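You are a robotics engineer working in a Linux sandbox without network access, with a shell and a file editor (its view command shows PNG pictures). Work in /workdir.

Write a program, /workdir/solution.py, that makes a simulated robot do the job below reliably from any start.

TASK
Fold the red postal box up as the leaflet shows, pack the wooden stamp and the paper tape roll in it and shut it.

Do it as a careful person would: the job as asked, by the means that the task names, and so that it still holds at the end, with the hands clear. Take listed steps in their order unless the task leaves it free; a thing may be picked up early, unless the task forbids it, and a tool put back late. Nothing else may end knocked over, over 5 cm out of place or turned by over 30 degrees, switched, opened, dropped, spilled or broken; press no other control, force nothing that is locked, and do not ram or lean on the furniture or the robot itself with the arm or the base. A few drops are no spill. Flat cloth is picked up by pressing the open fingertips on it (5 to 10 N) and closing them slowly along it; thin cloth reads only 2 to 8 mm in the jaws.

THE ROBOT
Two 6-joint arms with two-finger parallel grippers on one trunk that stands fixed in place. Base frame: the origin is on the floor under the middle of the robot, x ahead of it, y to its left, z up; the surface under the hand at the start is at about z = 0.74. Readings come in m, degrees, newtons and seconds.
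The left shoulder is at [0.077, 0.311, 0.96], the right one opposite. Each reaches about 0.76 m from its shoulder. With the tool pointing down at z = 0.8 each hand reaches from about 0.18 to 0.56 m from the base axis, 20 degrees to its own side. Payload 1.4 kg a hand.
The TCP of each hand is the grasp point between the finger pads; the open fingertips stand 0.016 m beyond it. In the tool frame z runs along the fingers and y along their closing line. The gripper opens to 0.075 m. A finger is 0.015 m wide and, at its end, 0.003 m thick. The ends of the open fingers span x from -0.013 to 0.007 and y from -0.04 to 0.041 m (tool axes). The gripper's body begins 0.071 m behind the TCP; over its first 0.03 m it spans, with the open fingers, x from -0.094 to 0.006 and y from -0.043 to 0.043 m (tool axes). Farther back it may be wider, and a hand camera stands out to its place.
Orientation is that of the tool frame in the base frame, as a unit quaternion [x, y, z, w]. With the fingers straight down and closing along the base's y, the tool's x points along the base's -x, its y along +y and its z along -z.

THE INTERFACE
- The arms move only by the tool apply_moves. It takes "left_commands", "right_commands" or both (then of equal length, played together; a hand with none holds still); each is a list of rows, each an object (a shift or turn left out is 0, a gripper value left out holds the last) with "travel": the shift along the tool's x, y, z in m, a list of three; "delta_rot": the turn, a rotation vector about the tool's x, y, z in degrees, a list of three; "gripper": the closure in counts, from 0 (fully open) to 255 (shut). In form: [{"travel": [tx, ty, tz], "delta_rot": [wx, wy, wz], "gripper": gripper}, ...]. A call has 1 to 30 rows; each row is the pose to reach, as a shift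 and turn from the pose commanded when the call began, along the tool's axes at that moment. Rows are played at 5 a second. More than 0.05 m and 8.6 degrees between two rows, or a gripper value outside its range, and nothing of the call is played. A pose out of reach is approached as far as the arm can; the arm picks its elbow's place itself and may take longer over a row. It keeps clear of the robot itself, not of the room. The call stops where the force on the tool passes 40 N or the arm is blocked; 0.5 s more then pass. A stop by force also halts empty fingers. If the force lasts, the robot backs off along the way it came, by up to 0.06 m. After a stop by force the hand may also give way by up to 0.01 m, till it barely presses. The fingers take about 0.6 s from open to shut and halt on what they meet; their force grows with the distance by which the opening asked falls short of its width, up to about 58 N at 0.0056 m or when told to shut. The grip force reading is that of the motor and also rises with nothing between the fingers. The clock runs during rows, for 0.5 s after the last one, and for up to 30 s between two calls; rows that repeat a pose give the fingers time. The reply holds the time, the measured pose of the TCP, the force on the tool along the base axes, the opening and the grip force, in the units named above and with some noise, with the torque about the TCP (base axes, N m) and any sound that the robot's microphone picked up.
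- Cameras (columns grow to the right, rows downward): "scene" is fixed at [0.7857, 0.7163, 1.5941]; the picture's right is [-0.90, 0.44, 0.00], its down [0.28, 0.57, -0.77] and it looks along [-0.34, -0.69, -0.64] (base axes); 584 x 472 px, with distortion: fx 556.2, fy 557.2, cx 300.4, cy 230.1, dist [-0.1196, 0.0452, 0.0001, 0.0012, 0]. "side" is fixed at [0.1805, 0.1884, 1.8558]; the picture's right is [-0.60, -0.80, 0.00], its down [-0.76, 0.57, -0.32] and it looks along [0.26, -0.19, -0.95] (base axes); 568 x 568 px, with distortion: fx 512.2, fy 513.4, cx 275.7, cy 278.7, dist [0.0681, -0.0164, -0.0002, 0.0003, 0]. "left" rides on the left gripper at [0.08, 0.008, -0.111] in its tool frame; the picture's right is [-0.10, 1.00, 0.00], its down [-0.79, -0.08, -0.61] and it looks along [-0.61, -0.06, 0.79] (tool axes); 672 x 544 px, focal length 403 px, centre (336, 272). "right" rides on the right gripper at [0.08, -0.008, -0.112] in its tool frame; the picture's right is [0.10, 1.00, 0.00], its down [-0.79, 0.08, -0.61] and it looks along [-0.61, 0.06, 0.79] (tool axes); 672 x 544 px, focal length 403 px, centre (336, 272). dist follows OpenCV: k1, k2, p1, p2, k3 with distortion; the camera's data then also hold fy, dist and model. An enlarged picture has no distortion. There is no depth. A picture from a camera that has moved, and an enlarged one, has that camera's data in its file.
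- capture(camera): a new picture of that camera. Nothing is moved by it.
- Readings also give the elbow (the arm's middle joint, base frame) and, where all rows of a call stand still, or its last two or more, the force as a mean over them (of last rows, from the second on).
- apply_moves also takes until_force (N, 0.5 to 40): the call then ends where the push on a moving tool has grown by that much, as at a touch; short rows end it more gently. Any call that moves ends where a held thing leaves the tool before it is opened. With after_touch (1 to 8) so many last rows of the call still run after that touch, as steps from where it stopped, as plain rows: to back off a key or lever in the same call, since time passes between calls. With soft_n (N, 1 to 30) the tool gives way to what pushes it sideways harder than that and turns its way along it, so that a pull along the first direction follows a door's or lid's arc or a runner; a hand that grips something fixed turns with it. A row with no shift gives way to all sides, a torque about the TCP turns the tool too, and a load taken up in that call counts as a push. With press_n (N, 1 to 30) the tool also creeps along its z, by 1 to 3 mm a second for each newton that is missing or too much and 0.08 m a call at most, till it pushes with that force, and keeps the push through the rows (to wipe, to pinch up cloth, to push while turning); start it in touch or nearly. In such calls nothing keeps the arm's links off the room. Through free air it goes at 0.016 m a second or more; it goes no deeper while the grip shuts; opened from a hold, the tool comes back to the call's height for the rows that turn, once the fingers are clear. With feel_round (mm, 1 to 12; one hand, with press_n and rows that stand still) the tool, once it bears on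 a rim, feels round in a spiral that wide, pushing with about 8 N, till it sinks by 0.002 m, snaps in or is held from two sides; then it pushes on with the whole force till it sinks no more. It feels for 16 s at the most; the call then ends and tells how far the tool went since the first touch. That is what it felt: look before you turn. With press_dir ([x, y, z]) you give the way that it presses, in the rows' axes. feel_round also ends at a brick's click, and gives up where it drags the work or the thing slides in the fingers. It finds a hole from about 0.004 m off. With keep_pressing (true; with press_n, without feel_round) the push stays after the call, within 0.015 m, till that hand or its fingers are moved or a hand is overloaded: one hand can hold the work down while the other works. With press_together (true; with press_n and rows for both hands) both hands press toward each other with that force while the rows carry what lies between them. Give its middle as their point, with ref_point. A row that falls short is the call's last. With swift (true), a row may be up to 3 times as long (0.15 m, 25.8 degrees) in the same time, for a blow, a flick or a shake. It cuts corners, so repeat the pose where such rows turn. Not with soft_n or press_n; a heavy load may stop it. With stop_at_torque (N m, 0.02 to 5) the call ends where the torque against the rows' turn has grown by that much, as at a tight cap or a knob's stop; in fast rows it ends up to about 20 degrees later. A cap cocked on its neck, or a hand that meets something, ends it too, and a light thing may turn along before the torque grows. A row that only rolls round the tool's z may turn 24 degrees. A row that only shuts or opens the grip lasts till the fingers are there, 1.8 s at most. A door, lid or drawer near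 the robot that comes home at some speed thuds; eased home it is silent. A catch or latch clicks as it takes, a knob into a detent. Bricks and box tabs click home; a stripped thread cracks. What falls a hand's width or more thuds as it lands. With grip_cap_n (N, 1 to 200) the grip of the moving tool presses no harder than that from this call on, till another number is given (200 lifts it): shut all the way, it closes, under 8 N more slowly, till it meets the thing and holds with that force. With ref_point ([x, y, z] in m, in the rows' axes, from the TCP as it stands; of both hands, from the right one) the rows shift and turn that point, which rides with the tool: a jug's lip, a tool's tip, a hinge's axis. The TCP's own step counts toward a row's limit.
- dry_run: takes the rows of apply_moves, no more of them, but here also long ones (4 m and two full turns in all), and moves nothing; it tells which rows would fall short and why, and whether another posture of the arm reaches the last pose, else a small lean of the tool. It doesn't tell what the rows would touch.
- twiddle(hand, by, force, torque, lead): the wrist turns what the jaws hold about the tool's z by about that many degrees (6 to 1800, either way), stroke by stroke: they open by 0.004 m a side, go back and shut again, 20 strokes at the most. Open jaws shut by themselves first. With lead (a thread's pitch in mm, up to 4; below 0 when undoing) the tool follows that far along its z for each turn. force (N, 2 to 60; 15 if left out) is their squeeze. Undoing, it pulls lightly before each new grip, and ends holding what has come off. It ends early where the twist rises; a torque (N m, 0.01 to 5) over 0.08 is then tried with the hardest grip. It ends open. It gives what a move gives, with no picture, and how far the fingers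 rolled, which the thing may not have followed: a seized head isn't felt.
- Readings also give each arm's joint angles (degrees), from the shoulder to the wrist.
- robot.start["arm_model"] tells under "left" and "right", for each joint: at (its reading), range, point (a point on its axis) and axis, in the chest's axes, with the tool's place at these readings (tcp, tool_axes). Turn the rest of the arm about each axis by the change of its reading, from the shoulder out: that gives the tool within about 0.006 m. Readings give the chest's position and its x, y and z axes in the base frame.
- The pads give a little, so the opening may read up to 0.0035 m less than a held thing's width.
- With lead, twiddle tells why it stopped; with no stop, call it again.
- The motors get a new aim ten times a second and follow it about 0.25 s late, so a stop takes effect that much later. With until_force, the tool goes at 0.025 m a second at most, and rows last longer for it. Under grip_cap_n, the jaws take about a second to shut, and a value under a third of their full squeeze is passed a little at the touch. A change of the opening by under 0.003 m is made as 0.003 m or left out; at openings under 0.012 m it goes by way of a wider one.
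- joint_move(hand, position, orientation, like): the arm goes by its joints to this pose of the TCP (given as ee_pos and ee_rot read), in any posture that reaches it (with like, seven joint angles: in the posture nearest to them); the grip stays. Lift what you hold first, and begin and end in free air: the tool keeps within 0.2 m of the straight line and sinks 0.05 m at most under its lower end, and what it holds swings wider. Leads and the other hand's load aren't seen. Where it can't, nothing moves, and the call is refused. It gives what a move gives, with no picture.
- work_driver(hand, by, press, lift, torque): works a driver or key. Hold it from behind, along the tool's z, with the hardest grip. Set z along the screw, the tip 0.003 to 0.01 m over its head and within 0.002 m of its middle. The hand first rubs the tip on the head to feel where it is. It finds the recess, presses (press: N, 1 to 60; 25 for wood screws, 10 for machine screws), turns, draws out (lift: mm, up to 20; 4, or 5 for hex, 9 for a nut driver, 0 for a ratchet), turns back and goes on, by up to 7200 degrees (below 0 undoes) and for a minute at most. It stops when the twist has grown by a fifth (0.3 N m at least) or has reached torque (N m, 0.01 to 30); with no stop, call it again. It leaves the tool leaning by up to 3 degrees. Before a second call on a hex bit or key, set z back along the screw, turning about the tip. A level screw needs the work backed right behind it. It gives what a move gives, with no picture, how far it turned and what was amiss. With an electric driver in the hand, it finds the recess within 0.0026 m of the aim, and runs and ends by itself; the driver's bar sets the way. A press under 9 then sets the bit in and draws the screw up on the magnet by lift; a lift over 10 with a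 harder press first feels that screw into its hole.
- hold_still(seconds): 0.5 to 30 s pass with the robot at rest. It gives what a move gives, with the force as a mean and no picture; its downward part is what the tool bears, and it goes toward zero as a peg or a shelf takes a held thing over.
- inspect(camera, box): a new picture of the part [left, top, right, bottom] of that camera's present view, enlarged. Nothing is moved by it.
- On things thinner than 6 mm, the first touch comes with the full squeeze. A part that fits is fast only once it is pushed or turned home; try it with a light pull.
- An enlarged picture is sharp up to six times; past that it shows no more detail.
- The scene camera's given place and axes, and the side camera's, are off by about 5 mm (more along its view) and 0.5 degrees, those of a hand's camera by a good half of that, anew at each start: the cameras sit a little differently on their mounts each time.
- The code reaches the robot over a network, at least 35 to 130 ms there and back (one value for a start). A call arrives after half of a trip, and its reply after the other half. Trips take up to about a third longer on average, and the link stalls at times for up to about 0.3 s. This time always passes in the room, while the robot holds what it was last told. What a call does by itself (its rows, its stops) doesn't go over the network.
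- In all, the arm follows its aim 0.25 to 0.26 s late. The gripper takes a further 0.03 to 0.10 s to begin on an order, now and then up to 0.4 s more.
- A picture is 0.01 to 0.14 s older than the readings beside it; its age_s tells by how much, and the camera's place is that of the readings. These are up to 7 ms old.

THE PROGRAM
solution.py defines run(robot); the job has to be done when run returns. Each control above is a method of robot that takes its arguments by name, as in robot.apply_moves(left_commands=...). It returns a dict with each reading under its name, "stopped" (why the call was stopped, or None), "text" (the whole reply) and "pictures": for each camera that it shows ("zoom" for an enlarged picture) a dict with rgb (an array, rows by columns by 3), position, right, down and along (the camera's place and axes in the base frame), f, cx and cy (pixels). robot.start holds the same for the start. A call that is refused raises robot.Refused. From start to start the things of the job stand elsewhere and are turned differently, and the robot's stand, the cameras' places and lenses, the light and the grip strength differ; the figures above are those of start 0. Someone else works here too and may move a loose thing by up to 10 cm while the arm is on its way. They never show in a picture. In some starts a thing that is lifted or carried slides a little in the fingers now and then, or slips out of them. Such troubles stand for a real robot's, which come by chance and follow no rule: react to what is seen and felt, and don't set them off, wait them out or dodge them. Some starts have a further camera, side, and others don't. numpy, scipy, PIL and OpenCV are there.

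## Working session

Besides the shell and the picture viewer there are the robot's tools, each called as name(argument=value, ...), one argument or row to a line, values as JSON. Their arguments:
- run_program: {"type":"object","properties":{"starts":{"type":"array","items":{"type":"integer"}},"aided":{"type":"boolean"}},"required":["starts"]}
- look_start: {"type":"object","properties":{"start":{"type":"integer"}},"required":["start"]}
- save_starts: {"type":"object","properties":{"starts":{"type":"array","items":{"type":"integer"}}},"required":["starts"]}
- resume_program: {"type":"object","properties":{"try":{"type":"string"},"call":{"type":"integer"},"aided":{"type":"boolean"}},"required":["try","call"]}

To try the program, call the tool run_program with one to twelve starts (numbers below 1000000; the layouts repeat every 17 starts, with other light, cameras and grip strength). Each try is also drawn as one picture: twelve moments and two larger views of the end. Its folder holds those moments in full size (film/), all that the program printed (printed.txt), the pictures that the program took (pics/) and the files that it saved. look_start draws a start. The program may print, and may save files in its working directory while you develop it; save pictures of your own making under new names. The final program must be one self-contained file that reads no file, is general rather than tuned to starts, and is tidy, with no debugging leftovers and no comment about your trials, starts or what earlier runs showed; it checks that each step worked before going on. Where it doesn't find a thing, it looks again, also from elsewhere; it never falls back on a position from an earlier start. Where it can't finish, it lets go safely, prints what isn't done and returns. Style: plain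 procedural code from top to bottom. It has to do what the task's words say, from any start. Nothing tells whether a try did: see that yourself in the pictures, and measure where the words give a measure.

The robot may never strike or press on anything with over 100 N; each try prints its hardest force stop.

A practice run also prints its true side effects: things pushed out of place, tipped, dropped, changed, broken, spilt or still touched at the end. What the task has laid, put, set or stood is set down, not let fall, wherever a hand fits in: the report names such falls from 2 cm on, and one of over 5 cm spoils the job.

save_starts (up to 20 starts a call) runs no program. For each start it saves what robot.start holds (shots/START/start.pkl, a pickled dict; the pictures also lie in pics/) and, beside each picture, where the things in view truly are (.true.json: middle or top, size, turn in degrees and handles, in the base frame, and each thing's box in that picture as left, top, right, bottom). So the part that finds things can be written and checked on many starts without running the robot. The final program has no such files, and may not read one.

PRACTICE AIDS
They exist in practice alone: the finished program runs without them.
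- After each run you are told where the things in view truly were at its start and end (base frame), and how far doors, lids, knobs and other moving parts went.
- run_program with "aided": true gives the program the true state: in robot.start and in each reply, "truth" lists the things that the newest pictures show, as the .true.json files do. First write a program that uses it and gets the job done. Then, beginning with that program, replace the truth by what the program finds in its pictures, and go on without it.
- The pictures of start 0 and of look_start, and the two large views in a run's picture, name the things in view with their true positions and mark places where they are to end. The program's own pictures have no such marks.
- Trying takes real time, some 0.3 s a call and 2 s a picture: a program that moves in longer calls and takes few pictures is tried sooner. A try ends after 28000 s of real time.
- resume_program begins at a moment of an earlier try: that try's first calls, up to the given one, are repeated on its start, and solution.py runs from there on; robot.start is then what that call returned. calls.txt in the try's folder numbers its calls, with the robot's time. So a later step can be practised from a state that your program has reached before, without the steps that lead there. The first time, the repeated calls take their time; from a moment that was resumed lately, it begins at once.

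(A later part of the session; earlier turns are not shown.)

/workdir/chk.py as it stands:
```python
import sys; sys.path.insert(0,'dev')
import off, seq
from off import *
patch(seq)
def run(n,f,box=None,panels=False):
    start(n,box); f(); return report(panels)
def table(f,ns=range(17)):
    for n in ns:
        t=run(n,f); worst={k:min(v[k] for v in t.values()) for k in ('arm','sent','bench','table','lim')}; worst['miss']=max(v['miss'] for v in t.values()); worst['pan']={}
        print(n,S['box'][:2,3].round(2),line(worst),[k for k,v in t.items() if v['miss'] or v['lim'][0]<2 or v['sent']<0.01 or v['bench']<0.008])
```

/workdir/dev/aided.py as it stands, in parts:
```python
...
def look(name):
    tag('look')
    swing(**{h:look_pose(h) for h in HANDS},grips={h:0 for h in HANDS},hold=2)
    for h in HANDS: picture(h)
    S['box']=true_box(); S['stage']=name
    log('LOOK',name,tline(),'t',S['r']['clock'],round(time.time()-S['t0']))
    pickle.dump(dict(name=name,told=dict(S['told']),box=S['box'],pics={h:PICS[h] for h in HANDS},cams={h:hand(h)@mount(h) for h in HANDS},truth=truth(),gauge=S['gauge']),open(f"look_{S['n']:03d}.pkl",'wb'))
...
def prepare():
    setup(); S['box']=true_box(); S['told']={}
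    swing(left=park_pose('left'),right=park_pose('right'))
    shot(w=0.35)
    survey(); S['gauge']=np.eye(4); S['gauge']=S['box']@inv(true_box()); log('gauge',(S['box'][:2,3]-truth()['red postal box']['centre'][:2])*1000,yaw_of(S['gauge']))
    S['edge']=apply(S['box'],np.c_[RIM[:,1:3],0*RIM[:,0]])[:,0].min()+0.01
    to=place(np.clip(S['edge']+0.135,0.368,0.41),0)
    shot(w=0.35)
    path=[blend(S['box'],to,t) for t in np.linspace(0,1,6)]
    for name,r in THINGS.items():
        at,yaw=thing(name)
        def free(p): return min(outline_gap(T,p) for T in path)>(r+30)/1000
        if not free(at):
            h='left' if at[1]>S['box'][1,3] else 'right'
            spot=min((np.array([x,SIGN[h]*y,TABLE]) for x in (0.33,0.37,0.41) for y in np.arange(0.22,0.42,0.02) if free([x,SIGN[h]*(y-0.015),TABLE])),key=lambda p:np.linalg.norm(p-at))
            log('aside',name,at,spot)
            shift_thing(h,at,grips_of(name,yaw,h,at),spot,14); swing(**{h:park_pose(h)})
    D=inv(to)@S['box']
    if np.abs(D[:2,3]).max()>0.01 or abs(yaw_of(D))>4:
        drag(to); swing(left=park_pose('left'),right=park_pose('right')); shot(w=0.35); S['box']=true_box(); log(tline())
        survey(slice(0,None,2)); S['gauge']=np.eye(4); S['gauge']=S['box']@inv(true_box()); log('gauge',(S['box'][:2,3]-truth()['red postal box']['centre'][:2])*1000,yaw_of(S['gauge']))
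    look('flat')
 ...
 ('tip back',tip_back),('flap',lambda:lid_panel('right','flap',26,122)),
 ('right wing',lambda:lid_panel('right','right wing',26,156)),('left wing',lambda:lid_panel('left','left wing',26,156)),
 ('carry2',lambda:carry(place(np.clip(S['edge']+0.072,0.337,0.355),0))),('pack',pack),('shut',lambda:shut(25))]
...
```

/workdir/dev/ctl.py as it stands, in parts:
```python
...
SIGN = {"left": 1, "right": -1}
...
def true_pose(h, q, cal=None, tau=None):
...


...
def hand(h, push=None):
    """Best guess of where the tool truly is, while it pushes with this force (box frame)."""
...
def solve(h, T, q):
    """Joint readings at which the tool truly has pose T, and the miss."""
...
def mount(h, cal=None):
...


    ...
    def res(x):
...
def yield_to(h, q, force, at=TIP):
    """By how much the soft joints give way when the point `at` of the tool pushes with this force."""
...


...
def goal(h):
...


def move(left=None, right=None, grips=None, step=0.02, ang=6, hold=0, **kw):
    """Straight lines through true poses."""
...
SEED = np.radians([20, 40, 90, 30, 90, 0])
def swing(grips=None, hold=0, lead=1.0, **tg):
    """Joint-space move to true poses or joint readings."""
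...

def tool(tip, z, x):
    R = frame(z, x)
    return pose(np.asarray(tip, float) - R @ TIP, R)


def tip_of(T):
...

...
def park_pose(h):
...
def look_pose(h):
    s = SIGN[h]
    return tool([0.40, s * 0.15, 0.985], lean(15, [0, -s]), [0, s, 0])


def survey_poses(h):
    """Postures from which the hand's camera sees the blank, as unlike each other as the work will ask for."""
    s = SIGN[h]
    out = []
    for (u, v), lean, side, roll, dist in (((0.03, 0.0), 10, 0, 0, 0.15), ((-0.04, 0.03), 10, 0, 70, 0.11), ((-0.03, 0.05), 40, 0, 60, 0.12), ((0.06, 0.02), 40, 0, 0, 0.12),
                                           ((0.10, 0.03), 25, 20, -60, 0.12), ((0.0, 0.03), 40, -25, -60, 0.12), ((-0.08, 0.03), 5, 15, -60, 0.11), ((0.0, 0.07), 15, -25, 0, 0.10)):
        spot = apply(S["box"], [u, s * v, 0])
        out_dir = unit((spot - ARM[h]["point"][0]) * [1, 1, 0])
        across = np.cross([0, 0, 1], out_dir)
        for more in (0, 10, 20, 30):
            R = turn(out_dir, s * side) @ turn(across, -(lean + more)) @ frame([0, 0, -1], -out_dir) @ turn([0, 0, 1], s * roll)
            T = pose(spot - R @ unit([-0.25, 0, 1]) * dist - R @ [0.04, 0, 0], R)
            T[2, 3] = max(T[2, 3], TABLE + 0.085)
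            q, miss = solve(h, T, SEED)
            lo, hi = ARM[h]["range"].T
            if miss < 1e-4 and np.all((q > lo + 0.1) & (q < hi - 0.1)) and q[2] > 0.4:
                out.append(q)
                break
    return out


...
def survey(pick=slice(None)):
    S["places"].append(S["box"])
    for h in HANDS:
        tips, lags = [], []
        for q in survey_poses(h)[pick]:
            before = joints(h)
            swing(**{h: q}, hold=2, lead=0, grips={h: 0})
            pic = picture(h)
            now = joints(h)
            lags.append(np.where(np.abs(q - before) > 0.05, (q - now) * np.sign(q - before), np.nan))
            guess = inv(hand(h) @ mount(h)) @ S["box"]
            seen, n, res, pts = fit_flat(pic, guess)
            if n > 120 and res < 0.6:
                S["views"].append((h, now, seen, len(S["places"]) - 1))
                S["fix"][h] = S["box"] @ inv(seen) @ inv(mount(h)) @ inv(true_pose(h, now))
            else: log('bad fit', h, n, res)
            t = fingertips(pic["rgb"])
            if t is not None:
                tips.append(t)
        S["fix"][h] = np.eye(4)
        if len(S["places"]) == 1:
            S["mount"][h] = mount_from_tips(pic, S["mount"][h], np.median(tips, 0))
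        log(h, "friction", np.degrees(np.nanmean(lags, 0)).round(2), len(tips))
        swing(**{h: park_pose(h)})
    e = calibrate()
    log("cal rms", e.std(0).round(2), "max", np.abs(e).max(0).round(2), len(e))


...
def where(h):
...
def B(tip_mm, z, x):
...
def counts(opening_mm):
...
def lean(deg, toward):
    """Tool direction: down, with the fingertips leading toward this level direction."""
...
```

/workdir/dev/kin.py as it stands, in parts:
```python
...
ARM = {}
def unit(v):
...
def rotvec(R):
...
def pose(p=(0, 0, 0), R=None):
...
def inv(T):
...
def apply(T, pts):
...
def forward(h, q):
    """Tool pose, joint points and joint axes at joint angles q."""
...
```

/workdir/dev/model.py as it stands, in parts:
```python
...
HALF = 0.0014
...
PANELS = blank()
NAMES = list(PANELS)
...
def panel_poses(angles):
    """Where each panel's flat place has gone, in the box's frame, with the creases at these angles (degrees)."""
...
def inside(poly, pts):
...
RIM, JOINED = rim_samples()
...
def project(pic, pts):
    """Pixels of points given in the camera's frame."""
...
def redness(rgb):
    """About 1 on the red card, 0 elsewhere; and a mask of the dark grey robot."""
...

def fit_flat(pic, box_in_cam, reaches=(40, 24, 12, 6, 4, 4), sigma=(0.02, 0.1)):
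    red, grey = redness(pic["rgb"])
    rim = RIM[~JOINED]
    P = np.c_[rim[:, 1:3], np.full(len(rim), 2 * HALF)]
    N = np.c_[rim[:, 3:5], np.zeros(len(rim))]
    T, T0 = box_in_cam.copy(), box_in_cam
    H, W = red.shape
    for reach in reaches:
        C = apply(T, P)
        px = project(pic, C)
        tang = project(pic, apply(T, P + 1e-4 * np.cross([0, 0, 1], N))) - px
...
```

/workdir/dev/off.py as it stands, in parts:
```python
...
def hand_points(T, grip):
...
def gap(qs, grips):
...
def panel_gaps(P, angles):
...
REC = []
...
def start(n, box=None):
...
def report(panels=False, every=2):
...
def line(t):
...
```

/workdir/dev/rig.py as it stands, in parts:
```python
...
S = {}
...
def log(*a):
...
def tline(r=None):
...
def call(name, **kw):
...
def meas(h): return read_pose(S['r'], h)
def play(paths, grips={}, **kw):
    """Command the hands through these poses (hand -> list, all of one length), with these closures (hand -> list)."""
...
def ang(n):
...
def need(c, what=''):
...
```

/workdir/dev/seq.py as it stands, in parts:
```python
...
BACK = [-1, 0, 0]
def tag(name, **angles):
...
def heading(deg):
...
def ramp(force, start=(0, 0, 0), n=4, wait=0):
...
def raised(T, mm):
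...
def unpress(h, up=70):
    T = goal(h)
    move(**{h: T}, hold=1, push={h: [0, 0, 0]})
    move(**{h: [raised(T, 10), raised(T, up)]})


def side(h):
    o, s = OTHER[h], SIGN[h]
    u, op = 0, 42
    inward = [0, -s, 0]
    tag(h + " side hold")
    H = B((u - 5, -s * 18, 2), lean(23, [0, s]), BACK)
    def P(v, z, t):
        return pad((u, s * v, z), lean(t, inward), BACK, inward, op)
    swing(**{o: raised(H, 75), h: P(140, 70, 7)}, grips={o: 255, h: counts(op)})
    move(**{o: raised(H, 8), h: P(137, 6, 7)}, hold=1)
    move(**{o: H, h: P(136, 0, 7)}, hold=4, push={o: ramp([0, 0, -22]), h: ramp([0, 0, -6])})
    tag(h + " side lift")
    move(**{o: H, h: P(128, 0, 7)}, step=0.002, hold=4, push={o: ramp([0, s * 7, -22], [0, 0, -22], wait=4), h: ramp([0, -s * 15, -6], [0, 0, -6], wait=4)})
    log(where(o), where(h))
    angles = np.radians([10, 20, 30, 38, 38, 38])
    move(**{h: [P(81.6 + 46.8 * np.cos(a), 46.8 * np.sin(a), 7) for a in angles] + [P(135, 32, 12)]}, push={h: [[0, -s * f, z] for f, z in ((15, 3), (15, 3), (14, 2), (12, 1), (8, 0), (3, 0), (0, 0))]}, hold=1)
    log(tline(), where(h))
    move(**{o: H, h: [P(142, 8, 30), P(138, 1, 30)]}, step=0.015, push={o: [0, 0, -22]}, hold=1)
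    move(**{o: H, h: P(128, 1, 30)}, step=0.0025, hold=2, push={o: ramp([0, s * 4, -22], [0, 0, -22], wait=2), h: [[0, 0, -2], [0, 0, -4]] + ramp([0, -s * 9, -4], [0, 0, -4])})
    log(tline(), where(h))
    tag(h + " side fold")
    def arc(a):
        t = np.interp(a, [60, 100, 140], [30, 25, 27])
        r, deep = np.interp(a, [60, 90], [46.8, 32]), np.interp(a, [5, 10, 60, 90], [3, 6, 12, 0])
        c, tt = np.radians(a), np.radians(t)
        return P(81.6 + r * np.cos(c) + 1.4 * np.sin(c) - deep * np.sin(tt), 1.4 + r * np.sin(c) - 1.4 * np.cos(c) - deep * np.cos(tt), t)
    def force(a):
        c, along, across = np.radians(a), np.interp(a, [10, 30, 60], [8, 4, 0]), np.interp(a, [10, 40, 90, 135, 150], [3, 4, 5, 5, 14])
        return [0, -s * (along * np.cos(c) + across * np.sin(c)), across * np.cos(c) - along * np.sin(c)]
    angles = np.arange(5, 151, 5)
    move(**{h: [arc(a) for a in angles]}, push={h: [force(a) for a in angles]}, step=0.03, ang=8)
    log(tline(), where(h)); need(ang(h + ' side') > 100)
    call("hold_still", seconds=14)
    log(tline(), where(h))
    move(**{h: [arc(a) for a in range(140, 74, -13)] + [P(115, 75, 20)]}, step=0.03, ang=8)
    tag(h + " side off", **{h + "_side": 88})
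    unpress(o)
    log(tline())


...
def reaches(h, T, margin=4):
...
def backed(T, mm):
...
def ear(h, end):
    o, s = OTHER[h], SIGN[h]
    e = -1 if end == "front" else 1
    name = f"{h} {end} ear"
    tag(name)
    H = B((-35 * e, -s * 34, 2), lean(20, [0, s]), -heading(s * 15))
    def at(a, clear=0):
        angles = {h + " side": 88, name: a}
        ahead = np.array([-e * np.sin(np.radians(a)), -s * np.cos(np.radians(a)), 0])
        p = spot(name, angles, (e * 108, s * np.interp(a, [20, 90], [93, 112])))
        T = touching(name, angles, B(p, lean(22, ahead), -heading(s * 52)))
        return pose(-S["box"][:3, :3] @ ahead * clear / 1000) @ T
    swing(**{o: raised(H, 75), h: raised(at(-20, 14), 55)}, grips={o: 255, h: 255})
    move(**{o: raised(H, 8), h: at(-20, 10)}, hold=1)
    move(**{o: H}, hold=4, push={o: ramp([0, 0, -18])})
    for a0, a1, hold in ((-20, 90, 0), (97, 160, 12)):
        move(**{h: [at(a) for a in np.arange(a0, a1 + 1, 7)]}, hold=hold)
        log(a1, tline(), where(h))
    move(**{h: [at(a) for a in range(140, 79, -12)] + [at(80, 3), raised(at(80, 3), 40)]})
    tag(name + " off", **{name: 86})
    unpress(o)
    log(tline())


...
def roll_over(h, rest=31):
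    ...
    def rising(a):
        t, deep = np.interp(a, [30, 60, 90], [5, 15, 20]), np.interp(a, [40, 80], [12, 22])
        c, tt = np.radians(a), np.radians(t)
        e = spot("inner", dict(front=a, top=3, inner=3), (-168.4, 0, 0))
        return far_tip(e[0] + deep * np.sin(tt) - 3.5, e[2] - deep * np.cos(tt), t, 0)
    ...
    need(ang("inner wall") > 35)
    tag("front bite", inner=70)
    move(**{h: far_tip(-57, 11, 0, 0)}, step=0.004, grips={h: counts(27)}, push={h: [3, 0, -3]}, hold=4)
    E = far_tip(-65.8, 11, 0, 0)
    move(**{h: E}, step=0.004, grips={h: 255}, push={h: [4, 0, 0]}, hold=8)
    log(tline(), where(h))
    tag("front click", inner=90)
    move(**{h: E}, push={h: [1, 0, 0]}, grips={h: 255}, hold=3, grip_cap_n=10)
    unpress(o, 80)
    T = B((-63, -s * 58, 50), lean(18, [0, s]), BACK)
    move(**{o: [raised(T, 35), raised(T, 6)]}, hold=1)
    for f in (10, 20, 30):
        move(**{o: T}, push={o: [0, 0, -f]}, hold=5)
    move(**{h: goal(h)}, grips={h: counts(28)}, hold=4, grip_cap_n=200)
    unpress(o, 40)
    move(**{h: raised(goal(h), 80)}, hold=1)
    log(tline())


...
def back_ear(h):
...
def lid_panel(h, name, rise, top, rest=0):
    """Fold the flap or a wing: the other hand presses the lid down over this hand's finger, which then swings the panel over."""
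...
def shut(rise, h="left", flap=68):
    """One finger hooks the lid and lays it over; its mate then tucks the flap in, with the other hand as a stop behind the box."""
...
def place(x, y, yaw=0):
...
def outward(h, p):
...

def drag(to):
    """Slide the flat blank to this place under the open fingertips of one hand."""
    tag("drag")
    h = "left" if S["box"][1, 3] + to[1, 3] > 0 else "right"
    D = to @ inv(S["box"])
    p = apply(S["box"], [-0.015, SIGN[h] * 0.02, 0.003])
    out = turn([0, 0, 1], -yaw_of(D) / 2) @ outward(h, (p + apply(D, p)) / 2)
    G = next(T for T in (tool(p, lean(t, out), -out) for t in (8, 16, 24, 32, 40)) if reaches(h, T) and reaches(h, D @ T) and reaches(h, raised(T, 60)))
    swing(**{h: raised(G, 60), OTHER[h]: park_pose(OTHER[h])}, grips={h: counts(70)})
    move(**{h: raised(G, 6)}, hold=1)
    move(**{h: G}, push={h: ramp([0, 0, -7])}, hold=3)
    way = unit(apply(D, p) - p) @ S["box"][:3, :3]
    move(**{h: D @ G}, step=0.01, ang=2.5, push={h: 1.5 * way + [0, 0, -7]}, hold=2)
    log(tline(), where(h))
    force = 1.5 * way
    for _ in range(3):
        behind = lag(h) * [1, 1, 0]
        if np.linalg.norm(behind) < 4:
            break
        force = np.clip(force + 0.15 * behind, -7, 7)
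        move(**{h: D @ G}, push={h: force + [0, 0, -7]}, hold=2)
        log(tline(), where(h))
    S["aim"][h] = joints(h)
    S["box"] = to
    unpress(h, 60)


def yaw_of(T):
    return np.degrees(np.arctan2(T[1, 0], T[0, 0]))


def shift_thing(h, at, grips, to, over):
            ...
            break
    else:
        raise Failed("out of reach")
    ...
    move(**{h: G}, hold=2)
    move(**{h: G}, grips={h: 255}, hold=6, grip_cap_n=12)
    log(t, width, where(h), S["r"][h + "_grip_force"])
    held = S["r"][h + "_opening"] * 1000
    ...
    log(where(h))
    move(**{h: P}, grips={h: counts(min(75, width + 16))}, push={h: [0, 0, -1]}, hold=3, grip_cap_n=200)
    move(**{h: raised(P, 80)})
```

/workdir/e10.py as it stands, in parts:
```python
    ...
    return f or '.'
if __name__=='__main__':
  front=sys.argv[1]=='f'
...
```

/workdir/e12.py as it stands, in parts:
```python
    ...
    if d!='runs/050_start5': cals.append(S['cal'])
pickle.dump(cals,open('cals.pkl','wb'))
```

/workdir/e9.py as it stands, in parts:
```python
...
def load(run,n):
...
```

```bash
cd /workdir; cp dev/seq.py dev/seq_050.bak; python3 - <<'E'
import re
s=open('dev/seq.py').read()
a=s.index('    angles = np.radians([10, 20, 30, 38, 38, 38])'); b=s.index('    log(tline(), where(h)); need(ang(h')
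s=s[:a]+'''    angles = np.radians([10, 20, 30, 40, 48, 54, 54, 54])
    move(**{h: [P(81.6 + 46.8 * np.cos(a), 46.8 * np.sin(a), 7) for a in angles] + [P(135, 42, 12)]}, step=0.03,
         push={h: [[0, -s * f, z] for f, z in ((15, 3), (15, 3), (14, 2), (12, 1), (9, 1), (7, 1), (5, 0), (3, 0), (0, 0))]}, hold=1)
    log(tline(), where(h))
    move(**{o: H, h: [P(144, 16, 30), P(138, 5, 30)]}, step=0.015, push={o: [0, 0, -22]}, hold=1)
    move(**{o: H, h: P(123, 5, 30)}, step=0.004, hold=2, push={o: ramp([0, s * 3, -22], [0, 0, -22], wait=3), h: ramp([0, -s * 4, 0.5], wait=3, n=3)})
    log(tline(), where(h))
    tag(h + " side fold")
    def arc(a):
        t = np.interp(a, [60, 100, 140], [30, 25, 27])
        r, deep = np.interp(a, [60, 90], [46.8, 32]), np.interp(a, [15, 30, 60, 90], [8, 12, 12, 0])
        c, tt = np.radians(a), np.radians(t)
        return P(81.6 + r * np.cos(c) + 1.4 * np.sin(c) - deep * np.sin(tt), 1.4 + r * np.sin(c) - 1.4 * np.cos(c) - deep * np.cos(tt), t)
    def force(a):
        c, along, across = np.radians(a), np.interp(a, [15, 30, 60], [4, 2.5, 0]), np.interp(a, [15, 30, 90, 135, 150], [2.5, 4.5, 5, 5, 14])
        return [0, -s * (along * np.cos(c) + across * np.sin(c)), across * np.cos(c) - along * np.sin(c)]
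    angles = np.arange(15, 151, 5)
    move(**{h: [arc(a) for a in angles]}, push={h: [force(a) for a in angles]}, step=0.03, ang=8)
'''+s[b:]
a=s.index('def drag(to):'); b=s.index('def yaw_of')
s=s[:a]+'''def drag(to, force=5):
    """Slide the flat blank to this place, each hand pressing a side to the table."""
    tag("drag")
    ends, way = {}, {}
    for h in HANDS:
        spots = [apply(T, [0.03, SIGN[h] * 0.10, 0.003]) for T in (S["box"], to)]
        way[h] = 0.4 * unit(spots[1] - spots[0]) @ S["box"][:3, :3]
        for tilt in (12, 20, 28, 36, 44):
            ends[h] = [tool(p, lean(tilt, outward(h, p)), -outward(h, p)) for p in spots]
            if all(reaches(h, raised(T, up)) for T in ends[h] for up in (0, 50)):
                break
    def pressing(*newtons):
        return {h: [f * (way[h] - [0, 0, 1]) for f in newtons] for h in HANDS}
    swing(**{h: raised(ends[h][0], 50) for h in HANDS}, grips={h: 255 for h in HANDS})
    move(**{h: raised(ends[h][0], 6) for h in HANDS}, hold=1)
    move(**{h: ends[h][0] for h in HANDS}, push={h: ramp([0, 0, -force], n=3) for h in HANDS}, hold=3)
    move(**{h: ends[h][1] for h in HANDS}, step=0.008, ang=3, push=pressing(force), hold=2)
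    log(tline(), where("left"), where("right"))
    move(**{h: ends[h][1] for h in HANDS}, push=pressing(*np.linspace(force, 0, 8)), hold=7)
    log(tline(), where("left"), where("right"))
    S["box"] = to
    move(**{h: [raised(ends[h][1], 10), raised(ends[h][1], 50)] for h in HANDS})


'''+s[b:]
s=s.replace('''    move(**{h: G}, grips={h: 255}, hold=6, grip_cap_n=12)
''','''    grip(h, 255, 20)
''')
s=s.replace('''    move(**{h: P}, grips={h: counts(min(75, width + 16))}, push={h: [0, 0, -1]}, hold=3, grip_cap_n=200)
''','''    grip(h, counts(min(75, width + 16)), 200)
''')
open('dev/seq.py','w').write(s)

s=open('dev/ctl.py').read()
s=s.replace('''    return tool([0.40, s * 0.15, 0.985], lean(15, [0, -s]), [0, s, 0])''','''    return tool([0.41, s * 0.15, 0.985], lean(14, [0, -s]), [0.1, s, 0])


def grip(h, closure, cap):
    play({h: [S["cmd"][h]]}, {h: [closure]}, grip_cap_n=cap)
    call("hold_still", seconds=0.8)''')
s=s.replace('''            if miss < 1e-4 and np.all((q > lo + 0.1) & (q < hi - 0.1)) and q[2] > 0.4:''','''            if miss < 1e-4 and np.all((q > lo + 0.1) & (q < hi - 0.1)) and q[2] > 0.4 and off_bench(h, q) > 0.03:''')
s=s.replace('''def survey_poses(h):''','''HULL = np.array([(x, y, z) for y in (-1, 1) for x, y, z in ((0, 42 * y, 16), (6, 64 * y, -53), (-94, 64 * y, -53), (-94, 43 * y, -86), (108, 20 * y, -104), (108, 20 * y, -135), (-44, 29 * y, -166))]) / 1000


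def off_bench(h, q):
    """Room between the hand and the robot's own bench."""
    pts = apply(forward(h, q)[0], HULL)
    return np.maximum(pts[:, 0] - 0.16, pts[:, 2] - 0.85).min()


def survey_poses(h):''')
open('dev/ctl.py','w').write(s)
E
cat > e13.py <<'E'
from chk import *
from seq import *
import sys
cals=pickle.load(open('cals.pkl','rb'))
def lk(): seq.tag('look'); seq.swing(**{h:look_pose(h) for h in HANDS},grips={h:0 for h in HANDS})
FX,LX=float(sys.argv[1]),0.335
steps={'side':(FX,lambda:(seq.side('right'),lk(),seq.side('left'))),'ear':(FX,lambda:(seq.ear('right','front'),lk(),seq.ear('left','front'))),'tipf':(FX,seq.tip_front),'roll':(FX,lambda:seq.roll_over('right')),
 'bear':(LX,lambda:(seq.back_ear('right'),lk(),seq.back_ear('left'))),'tipb':(LX,seq.tip_back),'flap':(LX,lambda:seq.lid_panel('right','flap',26,122)),'wing':(LX,lambda:(seq.lid_panel('right','right wing',26,156),lk(),seq.lid_panel('left','left wing',26,156))),'shut':(0.345,lambda:seq.shut(25))}
def ev(name,cs=None):
    x,f=steps[name]; tot={}
    for c in cs or cals:
        start(0,(x,0,0)); S['cal']=c; lk(); REC.clear(); f(); lk()
        for k,t in report(False,every=3).items():
            if k not in tot: tot[k]=t
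            for q in ('arm','sent','bench','table','lim'): tot[k][q]=min(tot[k][q],t[q])
            tot[k]['miss']=max(tot[k]['miss'],t['miss'])
    for k,t in tot.items():
        if t['miss'] or t['sent']<0.025 or t['bench']<0.02 or t['lim'][0]<3: print(f'{name:5} {k:22}',line(t),flush=True)
if __name__=='__main__':
    for n in sys.argv[2:] or steps: ev(n)
E
cat > e14.py <<'E'
from chk import *
from seq import *
for n in range(17):
    start(n); b=S['box'].copy(); edge=apply(b,np.c_[RIM[:,1:3],0*RIM[:,0]])[:,0].min()+0.01
    seq.tag('survey'); k=[]
    for h in HANDS:
        qs=survey_poses(h); k.append(len(qs))
        for q in qs: seq.swing(**{h:q})
        seq.swing(**{h:park_pose(h)})
    seq.drag(place(np.clip(edge+0.135,0.372,0.41),0))
    t=report(False,4); print(n,round(edge,3),k,*[f"| {k} m{v['miss']*1000:.0f} l{v['lim'][0]:.0f}{v['lim'][1]} a{v['sent']*1000:.0f} b{v['bench']*1000:.0f} t{v['table']*1000:.0f}" for k,v in t.items()])
E
(time python3 e14.py) > /tmp/a.txt 2>&1 & time python3 e13.py 0.375; wait; cat /tmp/a.txt
```

```text
side  right side lift        miss   0 lim  45r4 arm  59/ 14 bench  74 table  55 
side  left side lift         miss   0 lim  43l4 arm  59/ 18 bench  71 table  57 
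ear   right front ear        miss   0 lim   6l4 arm   4/  3 bench  16 table  46 
ear   left front ear         miss   0 lim   9r4 arm   2/ -0 bench  14 table  47 
roll  front up               miss   0 lim   7l4 arm  55/ 69 bench  10 table  62 
roll  front click            miss   0 lim  37l4 arm  -3/ -1 bench  22 table  62 
roll  look                   miss   0 lim   4l4 arm   1/  1 bench 118 table 169 
bear  look                   miss   0 lim   4l4 arm   5/  5 bench  91 table 142 
tipb  tip back               miss   0 lim   1l4 arm  20/ 20 bench  34 table  41 
tipb  tip back off           miss   0 lim  24r3 arm  21/ 21 bench  34 table  41 
tipb  look                   miss   0 lim   4l4 arm   3/  3 bench  62 table 122 
shut  look                   miss   0 lim   4l4 arm  10/ 10 bench 136 table 147 
0 0.222 [8, 7] | survey m0 l10l3 a237 b44 t90 | drag m0 l31l4 a48 b100 t78
1 0.154 [6, 6] | survey m0 l12r3 a232 b29 t90 | drag m0 l24l4 a37 b55 t78
2 0.243 [8, 8] | survey m0 l9l3 a240 b51 t90 | drag m0 l24r4 a49 b106 t78
3 0.163 [7, 7] | survey m0 l13l3 a208 b35 t90 | drag m0 l34l4 a45 b58 t78
4 0.277 [8, 8] | survey m0 l14l4 a216 b81 t90 | drag m0 l26r4 a55 b113 t78
5 0.206 [7, 8] | survey m0 l5r3 a231 b35 t90 | drag m0 l29r4 a48 b95 t78
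6 0.227 [8, 8] | survey m0 l6r3 a191 b35 t90 | drag m0 l28r4 a48 b102 t78
7 0.173 [7, 6] | survey m0 l6r3 a91 b40 t90 | drag m0 l25l4 a48 b77 t78
8 0.193 [7, 7] | survey m0 l16r3 a228 b55 t90 | drag m0 l29l4 a48 b78 t78
9 0.275 [8, 8] | survey m0 l11r3 a221 b85 t90 | drag m0 l24l4 a55 b108 t78
10 0.221 [7, 8] | survey m0 l13r3 a222 b57 t90 | drag m0 l28r4 a48 b97 t78
11 0.197 [7, 7] | survey m0 l12r3 a180 b51 t90 | drag m0 l27l4 a48 b82 t78
12 0.207 [7, 7] | survey m0 l7r3 a62 b50 t90 | drag m0 l24l4 a48 b107 t78
13 0.272 [8, 8] | survey m0 l15l3 a235 b79 t90 | drag m0 l27l4 a54 b121 t78
14 0.134 [6, 6] | survey m0 l11l3 a219 b16 t90 | drag m0 l36r4 a32 b39 t78
15 0.282 [8, 8] | survey m0 l16r3 a173 b84 t90 | drag m0 l22r4 a55 b114 t78
16 0.208 [8, 6] | survey m0 l8r3 a137 b46 t90 | drag m0 l23l4 a54 b40 t74

real	0m28.426s
user	0m27.642s
sys	0m0.195s
real	1m7.707s
user	1m34.698s
sys	0m0.348s
```

```bash
cd /workdir; cat > e15.py <<'E'
from chk import *
from seq import *
import itertools,sys
cals=pickle.load(open('cals.pkl','rb'))
def acting(f,h,tagname,k=4):
    out=[]
    for c in cals:
        start(0,(0.378,0,0)); S['cal']=c; f()
        R=[r for r in REC if r['tag']==tagname]
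        R=sorted(R,key=lambda r:gap(r['sent'],r['grip']))
        uniq=[]
        for r in R:
            if all(np.abs(r['sent'][h]-x['sent'][h]).max()>0.08 for x in uniq): uniq.append(r)
            if len(uniq)==k: break
        out.append(uniq)
    return out
def score(H,o,rows,angles,force,skip=()):
    g=9;lim=99;b=9
    for c,rs in zip(cals,rows):
        S['cal']=c; q,miss=solve(o,H,SEED)
        if miss>1e-4: return None
        lo,hi=ARM[o]['range'].T
        qs=q+yield_to(o,q,np.array([0,0,-force]))
        qu=solve(o,raised(H,75),SEED)[0]
        lim=min(lim,*[(np.degrees(np.minimum(x-lo,hi-x))-[0,0,15,0,0,0]).min() for x in (q,qs,qu)])
        b=min(b,off_bench(o,qs))
        for r in rs[:2]:
            g=min(g,gap({**r['sent'],o:qs},{**r['grip'],o:255}))
    f,bb=hand_points(H,255)
    p=min([d for n,d in panel_gaps(np.vstack([f,bb]),angles).items() if n not in skip],default=0.03)
    return g*1000,p*1000,lim,b*1000
if __name__=='__main__':
  if sys.argv[1]=='ear':
    rows=acting(lambda:ear('right','front'),'right','right front ear',2); s=-1; res=[]
    for u,v,(lu,lv),hd in itertools.product((35,55),(25,34),((0,20),(8,22),(16,22),(0,26),(10,28)),(-10,15,35)):
        H=B((u,-s*v,2),lean(np.hypot(lu,lv),[-lu,s*lv]),-heading(s*hd))
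        r=score(H,'left',rows,{'left side':85,'right side':85},18,('base','back','lid'))
        if r and r[1]>3 and r[2]>3: res.append((np.round(r),u,v,lu,lv,hd))
    for r in sorted(res,key=lambda r:-r[0][0])[:10]: print(r)
  else:
    rows=acting(lambda:roll_over('right'),'right','front click',2); s=-1; res=[]
    for v,(lu,lv),hd in itertools.product((58,66),((0,18),(0,26),(0,33),(8,26),(-8,26)),(-20,0,20,180)):
        H=B((-63,-s*v,50),lean(np.hypot(lu,lv),[-lu,s*lv]),-heading(s*hd))
        r=score(H,'left',rows,{},30,NAMES)
        if r and r[2]>3: res.append((np.round(r),v,lu,lv,hd))
    for r in sorted(res,key=lambda r:-r[0][0])[:12]: print(r)
E
python3 e15.py ear > /tmp/a.txt & python3 e15.py roll; wait; cat /tmp/a.txt
```

```text
(array([81., 30., 30., 13.]), 66, 0, 33, -20)
(array([80., 30., 31., 15.]), 66, 0, 33, 0)
(array([75., 30., 30., 11.]), 58, 0, 33, -20)
(array([74., 30., 32., 14.]), 58, 0, 33, 0)
(array([74., 30., 24.,  4.]), 66, -8, 26, -20)
(array([68., 30., 33., 14.]), 66, 0, 26, -20)
(array([65., 30., 25.,  3.]), 58, -8, 26, -20)
(array([63., 30., 34., 13.]), 58, 0, 26, -20)
(array([62., 30., 32., 14.]), 66, 0, 33, 20)
(array([62., 30., 39., 45.]), 66, 8, 26, -20)
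(array([61., 30., 35., 17.]), 66, 0, 26, 0)
(array([60., 30., 38., 48.]), 66, 8, 26, 0)
(array([ 35.,   4.,   7., 192.]), 55, 25, 16, 22, -10)
(array([ 31.,   4.,  24., 173.]), 55, 25, 10, 28, 15)
(array([ 29.,   6.,  24., 166.]), 55, 25, 8, 22, -10)
(array([ 29.,   7.,   5., 195.]), 55, 34, 16, 22, 15)
(array([ 22.,   7.,  23., 169.]), 55, 34, 8, 22, 15)
(array([ 21.,   5.,   3., 195.]), 55, 25, 16, 22, 15)
(array([ 20.,   4.,  24., 181.]), 55, 25, 10, 28, 35)
(array([ 19.,   8.,  40., 141.]), 55, 25, 0, 26, 15)
(array([ 18.,   7.,   4., 206.]), 55, 34, 16, 22, 35)
(array([ 16.,   9.,  36., 141.]), 55, 25, 0, 20, -10)
```

```bash
cd /workdir; cat > e16.py <<'E'
from chk import *
from seq import *
import itertools
cals=pickle.load(open('cals.pkl','rb'))
start(0,(0.385,0,0)); pics=S['r']['pictures']
def pts(x,ang):
    P=panel_poses(ang); return np.vstack([apply(place(x,0)@P[n],np.c_[PANELS[n][3],0*PANELS[n][3][:,0]]) for n in NAMES])
box={k:90 for k in NAMES if k not in('lid','back','base','flap')}
A=np.vstack([pts(0.385,{}),pts(0.335,dict(box,back=28,flap=65))])
res=[]
for x,y,z,f,sd,r in itertools.product((0.33,0.36,0.39),(0.12,0.15,0.18),(0.96,0.985),(0,6,12),(10,14,18),(-0.1,0,0.1,0.2,0.3)):
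    h='left';s=1
    T=tool([x,s*y,z],lean(np.hypot(f,sd),[f,-s*sd]),[r,s,0])
    px=project(pics[h],apply(inv(T@S['mount'][h]),A))
    m=min(px[:,0].min(),672-px[:,0].max(),px[:,1].min(),250-px[:,1].max())
    if m<10: continue
    lim=99
    for c in cals[:5]:
      S['cal']=c
      for h,s in SIGN.items():
        q,miss=solve(h,tool([x,s*y,z],lean(np.hypot(f,sd),[f,-s*sd]),[r,s,0]),SEED); lo,hi=ARM[h]['range'].T
        lim=min(lim,np.degrees(np.minimum(q-lo,hi-q)).min())
    res.append((round(m),round(lim),x,y,z,f,sd,r,px.min(0).round(),px.max(0).round()))
for r in sorted(res,key=lambda r:-min(r[0],2*r[1]))[:10]: print(r)
E
python3 e16.py
```

```text
(no output)
```

```bash
cd /workdir; sed -i 's/if m<10: continue/if m<-5: continue/; s/(0.96,0.985)/(0.985,1.02)/; s/(0.12,0.15,0.18),(0.985/(0.15,0.19,0.23),(0.985/; s/(10,14,18)/(12,17,22)/' e16.py; python3 e16.py
```

```text
(10, 6, 0.33, 0.23, 1.02, 6, 22, 0, array([204.,  21.]), array([618., 240.]))
(9, 12, 0.33, 0.23, 1.02, 12, 22, -0.1, array([165.,  37.]), array([563., 241.]))
(6, 6, 0.36, 0.23, 1.02, 6, 22, 0, array([176.,  26.]), array([591., 244.]))
(5, 8, 0.33, 0.19, 1.02, 6, 17, 0, array([197.,  10.]), array([630., 245.]))
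(5, 7, 0.39, 0.19, 1.02, 6, 22, -0.1, array([119.,   5.]), array([571., 238.]))
(4, 24, 0.33, 0.19, 0.985, 12, 22, -0.1, array([149.,  14.]), array([599., 246.]))
(4, 13, 0.36, 0.23, 1.02, 12, 22, -0.1, array([135.,  40.]), array([540., 246.]))
(3, 14, 0.33, 0.19, 1.02, 12, 17, -0.1, array([157.,  30.]), array([573., 247.]))
(3, 8, 0.36, 0.19, 1.02, 6, 22, -0.1, array([152.,   3.]), array([598., 236.]))
(2, 9, 0.33, 0.19, 1.02, 6, 22, -0.1, array([184.,   2.]), array([625., 234.]))
```

```bash
cd /workdir; python3 - <<'E'
s=open('dev/model.py').read()
s=s.replace('''def fit_flat(pic, box_in_cam, reaches=(40, 24, 12, 6, 4, 4), sigma=(0.02, 0.1)):
    red, grey = redness(pic["rgb"])
''','''def flat_probes():
    """Points on the flat blank (weight 1) and round about it (weight -1)."""
    pts = np.mgrid[-0.2:0.32:0.011, -0.16:0.161:0.01].reshape(2, -1).T
    on = np.any([inside(PANELS[n][3], pts) for n in NAMES], 0)
    near = np.linalg.norm(pts[:, None] - RIM[~JOINED, 1:3], axis=2).min(1) < 0.03
    return np.c_[pts, np.full(len(pts), 2 * HALF)][near], np.where(on, 1.0, -1.0)[near]


PROBES, PROBE_SIGN = flat_probes()


def look_up(img, px):
    """The picture's values at these pixels; 0 outside it."""
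    flat = px.reshape(-1, px.shape[-2], 2).astype(np.float32)
    return cv2.remap(img, flat[..., 0], flat[..., 1], cv2.INTER_LINEAR).reshape(px.shape[:-1] + img.shape[2:])


def red_map(rgb, blur):
    """1 on red card, -1 on anything else but the robot."""
    red, grey = redness(rgb)
    return cv2.GaussianBlur(np.where(grey > 0, 0, np.clip((red - 0.25) * 8, -1, 1)).astype(np.float32), (0, 0), blur)


def aim_at_flat(pic, box_in_cam):
    """The blank's pose in the picture, when the camera may be turned by some degrees from where it is thought."""
    seen = red_map(pic["rgb"], 4)
    grid = np.mgrid[-3:4, -3:4, -2:3].reshape(3, -1).T
    for step in (0.05, 0.017):
        turns = Rotation.from_rotvec(grid * step).as_matrix()
        score = look_up(seen, project(pic, apply(box_in_cam, PROBES) @ turns.transpose(0, 2, 1))) @ PROBE_SIGN
        box_in_cam = pose(R=turns[np.argmax(score - np.abs(grid).sum(1))]) @ box_in_cam
    return box_in_cam


def fit_flat(pic, box_in_cam, reaches=(24, 16, 10, 6, 4, 4), sigma=(0.02, 0.1)):
    red, grey = redness(pic["rgb"])
''')
open('dev/model.py','w').write(s)
E
cat > v1.py <<'E'
import sys; sys.path.insert(0,'dev')
from ctl import *
import json,time
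def pic_of(f):
    j=json.load(open(f[:-4]+'.json')); j['rgb']=cv2.imread(f)[...,::-1].copy(); return j
if __name__=='__main__':
  print(json.load(open('runs/050_start5/pics/005_left.json')))
  for d in sorted(glob.glob('runs/050*')):
    calls=[l.split() for l in open(d+'/calls.txt')]
    caps=[int(c[0]) for c in calls if c[-1]=='capture']
    fs=sorted(f for f in glob.glob(d+'/pics/*.png') if ('left' in f or 'right' in f) and '000' not in f.split('/')[-1])
    out=[]
    for n,f in zip(caps,fs):
        if n>36: break
        st=pickle.load(open(f'{d}/st/{n-1}.pkl','rb')); S.update(st['S']); ARM.update(st['ARM'])
        h='left' if 'left' in f else 'right'; pic=pic_of(f)
        g=inv(meas(h)@S['mount'][h])@S['box']
        t=time.time(); T=aim_at_flat(pic,g); t=time.time()-t
        T,k,res,_=fit_flat(pic,T); out.append(f'{k}/{res:.2f}/{np.degrees(np.linalg.norm(rotvec(T[:3,:3]@g[:3,:3].T))):.0f}')
    print(d[5:],*out,round(t,2))
E
python3 v1.py
```

```text
{'position': [0.3151, 0.0876, 0.9833], 'right': [0.7258, 0.6878, 0.0115], 'down': [0.4571, -0.4947, 0.7392], 'along': [0.514, -0.5313, -0.6734], 'f': 402.6, 'cx': 336.0, 'cy': 272.0, 'age_s': 0.119}
050_start12 323/0.16/3 247/0.20/3 280/0.16/3 359/0.24/3 274/0.13/3 260/0.17/4 368/0.17/3 353/0.16/4 341/0.12/2 265/0.16/2 328/0.22/2 197/0.09/2 351/0.19/2 107/0.70/15 333/0.17/2 0.03
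050_start14 372/0.17/4 266/0.23/4 0.05
050_start16 350/0.14/4 240/0.19/3 400/0.19/4 308/0.13/4 260/0.17/3 385/0.18/5 352/0.19/3 322/0.15/4 311/0.16/4 250/0.19/4 276/0.21/3 351/0.25/3 297/0.17/3 255/0.13/4 370/0.15/3 342/0.21/4 0.04
050_start17 375/0.14/3 263/0.16/3 342/0.14/2 331/0.18/2 301/0.15/2 359/0.19/3 439/0.17/3 330/0.12/3 346/0.14/6 310/0.21/6 312/0.15/6 317/0.22/6 306/0.16/6 318/0.15/5 383/0.17/6 324/0.22/6 0.04
050_start4 360/0.14/4 262/0.22/4 278/0.17/4 351/0.23/4 298/0.14/4 289/0.16/3 395/0.17/4 380/0.19/3 329/0.11/3 280/0.17/3 432/0.24/3 307/0.15/2 257/0.13/2 374/0.24/2 315/0.18/2 320/0.17/3 0.03
050_start5 375/0.15/6 259/0.22/6 282/0.16/6 353/0.19/7 293/0.19/7 314/0.17/6 373/0.17/7 313/0.17/6 369/0.18/4 257/0.18/4 373/0.22/4 325/0.18/4 295/0.16/3 357/0.21/3 417/0.24/3 363/0.18/3 0.03
```

```bash
cd /workdir; python3 - <<'E'
import re
s=open('dev/ctl.py').read()
s=s.replace('''tool([0.41, s * 0.15, 0.985], lean(14, [0, -s]), [0.1, s, 0])''','''tool([0.335, s * 0.19, 0.985], lean(24, [12, -s * 21]), [-0.1, s, 0])''')
s=s.replace('''            guess = inv(hand(h) @ mount(h)) @ S["box"]
            seen, n, res, pts = fit_flat(pic, guess)
            if n > 120 and res < 0.6:
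                S["views"].append((h, now, seen, len(S["places"]) - 1))
                S["fix"][h] = S["box"] @ inv(seen) @ inv(mount(h)) @ inv(true_pose(h, now))
''','''            seen, n, res, pts = fit_flat(pic, aim_at_flat(pic, inv(hand(h) @ mount(h)) @ S["box"]))
            if n > 150 and res < 0.45:
                S["views"].append((h, now, seen, len(S["places"]) - 1))
''')
s=s.replace('''        S["fix"][h] = np.eye(4)
        if len''','''        if len''')
s=s.replace('''def tool(tip, z, x):''','''def aloof(h, T):
    """A pose above and outside T, from which the hand can swing freely."""
    return pose([0, SIGN[h] * 0.05, np.clip(0.9 - tip_of(T)[2], 0, 0.05)]) @ T


def reach_in(grips, **targets):
    swing(**{h: aloof(h, T) for h, T in targets.items()}, grips=grips)
    move(**targets, step=0.035)


def stand_off(poses):
    """Go to these poses from wherever the hands are."""
    low = {h: aloof(h, goal(h)) for h in poses if abs(goal(h)[1, 3]) < 0.17 or goal(h)[2, 3] < 0.87}
    if low:
        move(**low, step=0.035)
    swing(**poses, grips={h: 0 for h in poses}, hold=2)


def tool(tip, z, x):''')
open('dev/ctl.py','w').write(s)
s=open('dev/seq.py').read()
s=re.sub(r'swing\(\*\*(\{.*\}), grips=(\{.*\})\)\n',lambda m: m.group(0) if 'park_pose' in m.group(0) else f'reach_in({m.group(2)}, **{m.group(1)})\n',s)
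s=s.replace('''H = B((-35 * e, -s * 34, 2), lean(20, [0, s]), -heading(s * 15))''','''H = B((54, -s * 25, 2), lean(27, [-10, s * 25]), -heading(s * 5))''')
s=s.replace('''T = B((-63, -s * 58, 50), lean(18, [0, s]), BACK)''','''T = B((-63, -s * 62, 50), lean(27, [-8, s * 26]), -heading(-s * 10))''')
open('dev/seq.py','w').write(s)
s=open('dev/aided.py').read()
s=s.replace("swing(**{h:look_pose(h) for h in HANDS},grips={h:0 for h in HANDS},hold=2)","stand_off({h:look_pose(h) for h in HANDS})")
s=s.replace("drag(to); swing(left=park_pose('left'),right=park_pose('right'));","drag(to); stand_off({h:park_pose(h) for h in HANDS});")
s=s.replace("0.368,0.41","0.376,0.41")
open('dev/aided.py','w').write(s)
E
grep -n "reach_in\|swing" dev/seq.py | cut -c1-170; sed -i "s/seq.swing(\*\*{h:look_pose(h) for h in HANDS},grips={h:0 for h in HANDS})/seq.stand_off({h:look_pose(h) for h in HANDS})/" e13.py; python3 e13.py 0.376 side ear tipf roll bear > /tmp/a.txt & python3 e13.py 0.376 tipb flap wing shut; wait; cat /tmp/a.txt
```

```text
43:    reach_in({o: 255, h: counts(op)}, **{o: raised(H, 75), h: P(140, 70, 7)})
134:    reach_in({o: 255, h: 255}, **{o: raised(H, 75), h: raised(at(-20, 14), 55)})
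158:    reach_in({h: counts(40) for h in HANDS}, **{h: raised(G[h], 55) for h in HANDS})
252:    reach_in({o: 255, h: 255}, **{o: raised(H, 75), h: raised(start, 60)})
308:    reach_in({o: 255, h: 255}, **{o: raised(H, 75), h: raised(at(-15, 14), 45)})
342:    """Fold the flap or a wing: the other hand presses the lid down over this hand's finger, which then swings the panel over."""
370:    reach_in({o: 255, h: 255}, **{o: raised(lid_holder(o, hold_at, rise), 45), h: pose(S["box"][:3, :3] @ [0, s * 0.03, 0.06]) @ aside})
416:    reach_in({o: 255, h: counts(74)}, **{o: raised(H, 50), h: raised(start, 75)})
481:    reach_in({h: 255 for h in HANDS}, **{h: raised(ends[h][0], 50) for h in HANDS})
510:    swing(**{h: raised(G, 70), OTHER[h]: park_pose(OTHER[h])}, grips={h: 0})
tipb  tip back               miss   0 lim   1l4 arm  21/ 21 bench  31 table  41 
tipb  tip back off           miss   0 lim  24r3 arm  21/ 21 bench  34 table  41 
side  right side lift        miss   0 lim  45r4 arm  59/ 12 bench  75 table  55 
side  left side lift         miss   0 lim  43l4 arm  59/ 20 bench  72 table  57 
ear   right front ear        miss   0 lim  13r3 arm  37/ 29 bench  16 table  40 
ear   left front ear         miss   0 lim  14l3 arm  37/ 26 bench  15 table  43 
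roll  front up               miss   0 lim  24l4 arm  55/ 71 bench  10 table  62 
roll  front click            miss   0 lim  37l4 arm   3/  4 bench  44 table  62 
```

```bash
cd /workdir; python3 - <<'E'
s=open('dev/seq.py').read()
s=s.replace("H = B((u - 5, -s * 18, 2), lean(23, [0, s]), BACK)","H = B((u, -s * 20, 2), lean(27, [0, s]), BACK)")
s=s.replace("np.interp(a, [30, 60, 90], [5, 15, 20])","np.interp(a, [30, 60, 90], [0, 15, 20])")
s=s.replace('''    unpress(o, 80)
    T = B((-63, -s * 62, 50), lean(27, [-8, s * 26]), -heading(-s * 10))
    move(**{o: [raised(T, 35), raised(T, 6)]}, hold=1)''','''    unpress(o, 80)
    T = B((-63, -s * 62, 50), lean(27, [-8, s * 26]), -heading(-s * 10))
    move(**{o: [pose(S["box"][:3, :3] @ [0.07, -s * 0.02, 0.035]) @ T, raised(T, 25), raised(T, 6)]}, hold=1)''')
open('dev/seq.py','w').write(s)
E
cat > e17.py <<'E'
from e13 import *
for c in cals[:3]:
    start(0,(0.376,0,0)); S['cal']=c; lk(); REC.clear(); seq.roll_over('right')
    print([(r['call'],round(1000*gap(r['sent'],r['grip']))) for r in REC if r['tag']=='front click' and gap(r['sent'],r['grip'])<0.04], S['n'])
E
python3 e17.py 0.376;  python3 e13.py 0.376 side roll
```

```text
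[(17, 30), (17, 18), (18, 25), (18, 35), (18, 36), (18, 34), (18, 34), (19, 36), (19, 36), (19, 36), (19, 36), (19, 36), (19, 36), (23, 35), (23, 35), (24, 39), (24, 39), (24, 37), (25, 39), (25, 36), (25, 30), (25, 31), (25, 31)] 26
[(17, 36), (17, 23), (17, 13), (18, 20), (18, 30), (18, 40), (18, 36), (18, 32), (18, 34), (18, 34), (19, 37), (19, 37), (19, 37), (19, 37), (19, 37), (19, 37), (23, 36), (23, 36), (24, 36), (24, 34), (24, 29), (25, 35), (25, 36), (25, 32), (25, 27), (25, 27)] 26
[(16, 32), (16, 32), (17, 33), (17, 38), (17, 37), (17, 31), (17, 26), (18, 34), (18, 40), (18, 39), (18, 32), (18, 29), (18, 26), (18, 26), (19, 26), (19, 26), (19, 26), (19, 26), (19, 26), (19, 26), (23, 26), (23, 26), (24, 29), (24, 29), (24, 27), (25, 29), (25, 27), (25, 21), (25, 23), (25, 23)] 26
roll  front up               miss   0 lim  24l4 arm  55/ 71 bench  16 table  62 
roll  front click            miss   0 lim  36l4 arm   8/  8 bench  44 table  62 
```

```bash
cd /workdir; python3 - <<'E'
s=open('dev/seq.py').read()
s=s.replace("move(**{h: [raised(T, 10), raised(T, up)]})","move(**{h: [raised(T, 10), backed(raised(T, 10), up)]})")
s=s.replace("    unpress(o, 80)\n","    unpress(o, 70)\n")
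s=s.replace("[0.07, -s * 0.02, 0.035]","[0.06, -s * 0.025, 0.03]")
open('dev/seq.py','w').write(s)
E
python3 e13.py 0.376 roll ear bear shut
```

```text
roll  front up               miss   0 lim  24l4 arm  55/ 71 bench  16 table  62 
ear   right front ear        miss   0 lim  13r3 arm  37/ 29 bench  16 table  40 
ear   left front ear         miss   0 lim  13l3 arm  37/ 26 bench  16 table  43 
shut  shut tuck              miss   0 lim  28l3 arm  29/ 23 bench  91 table  18 
```

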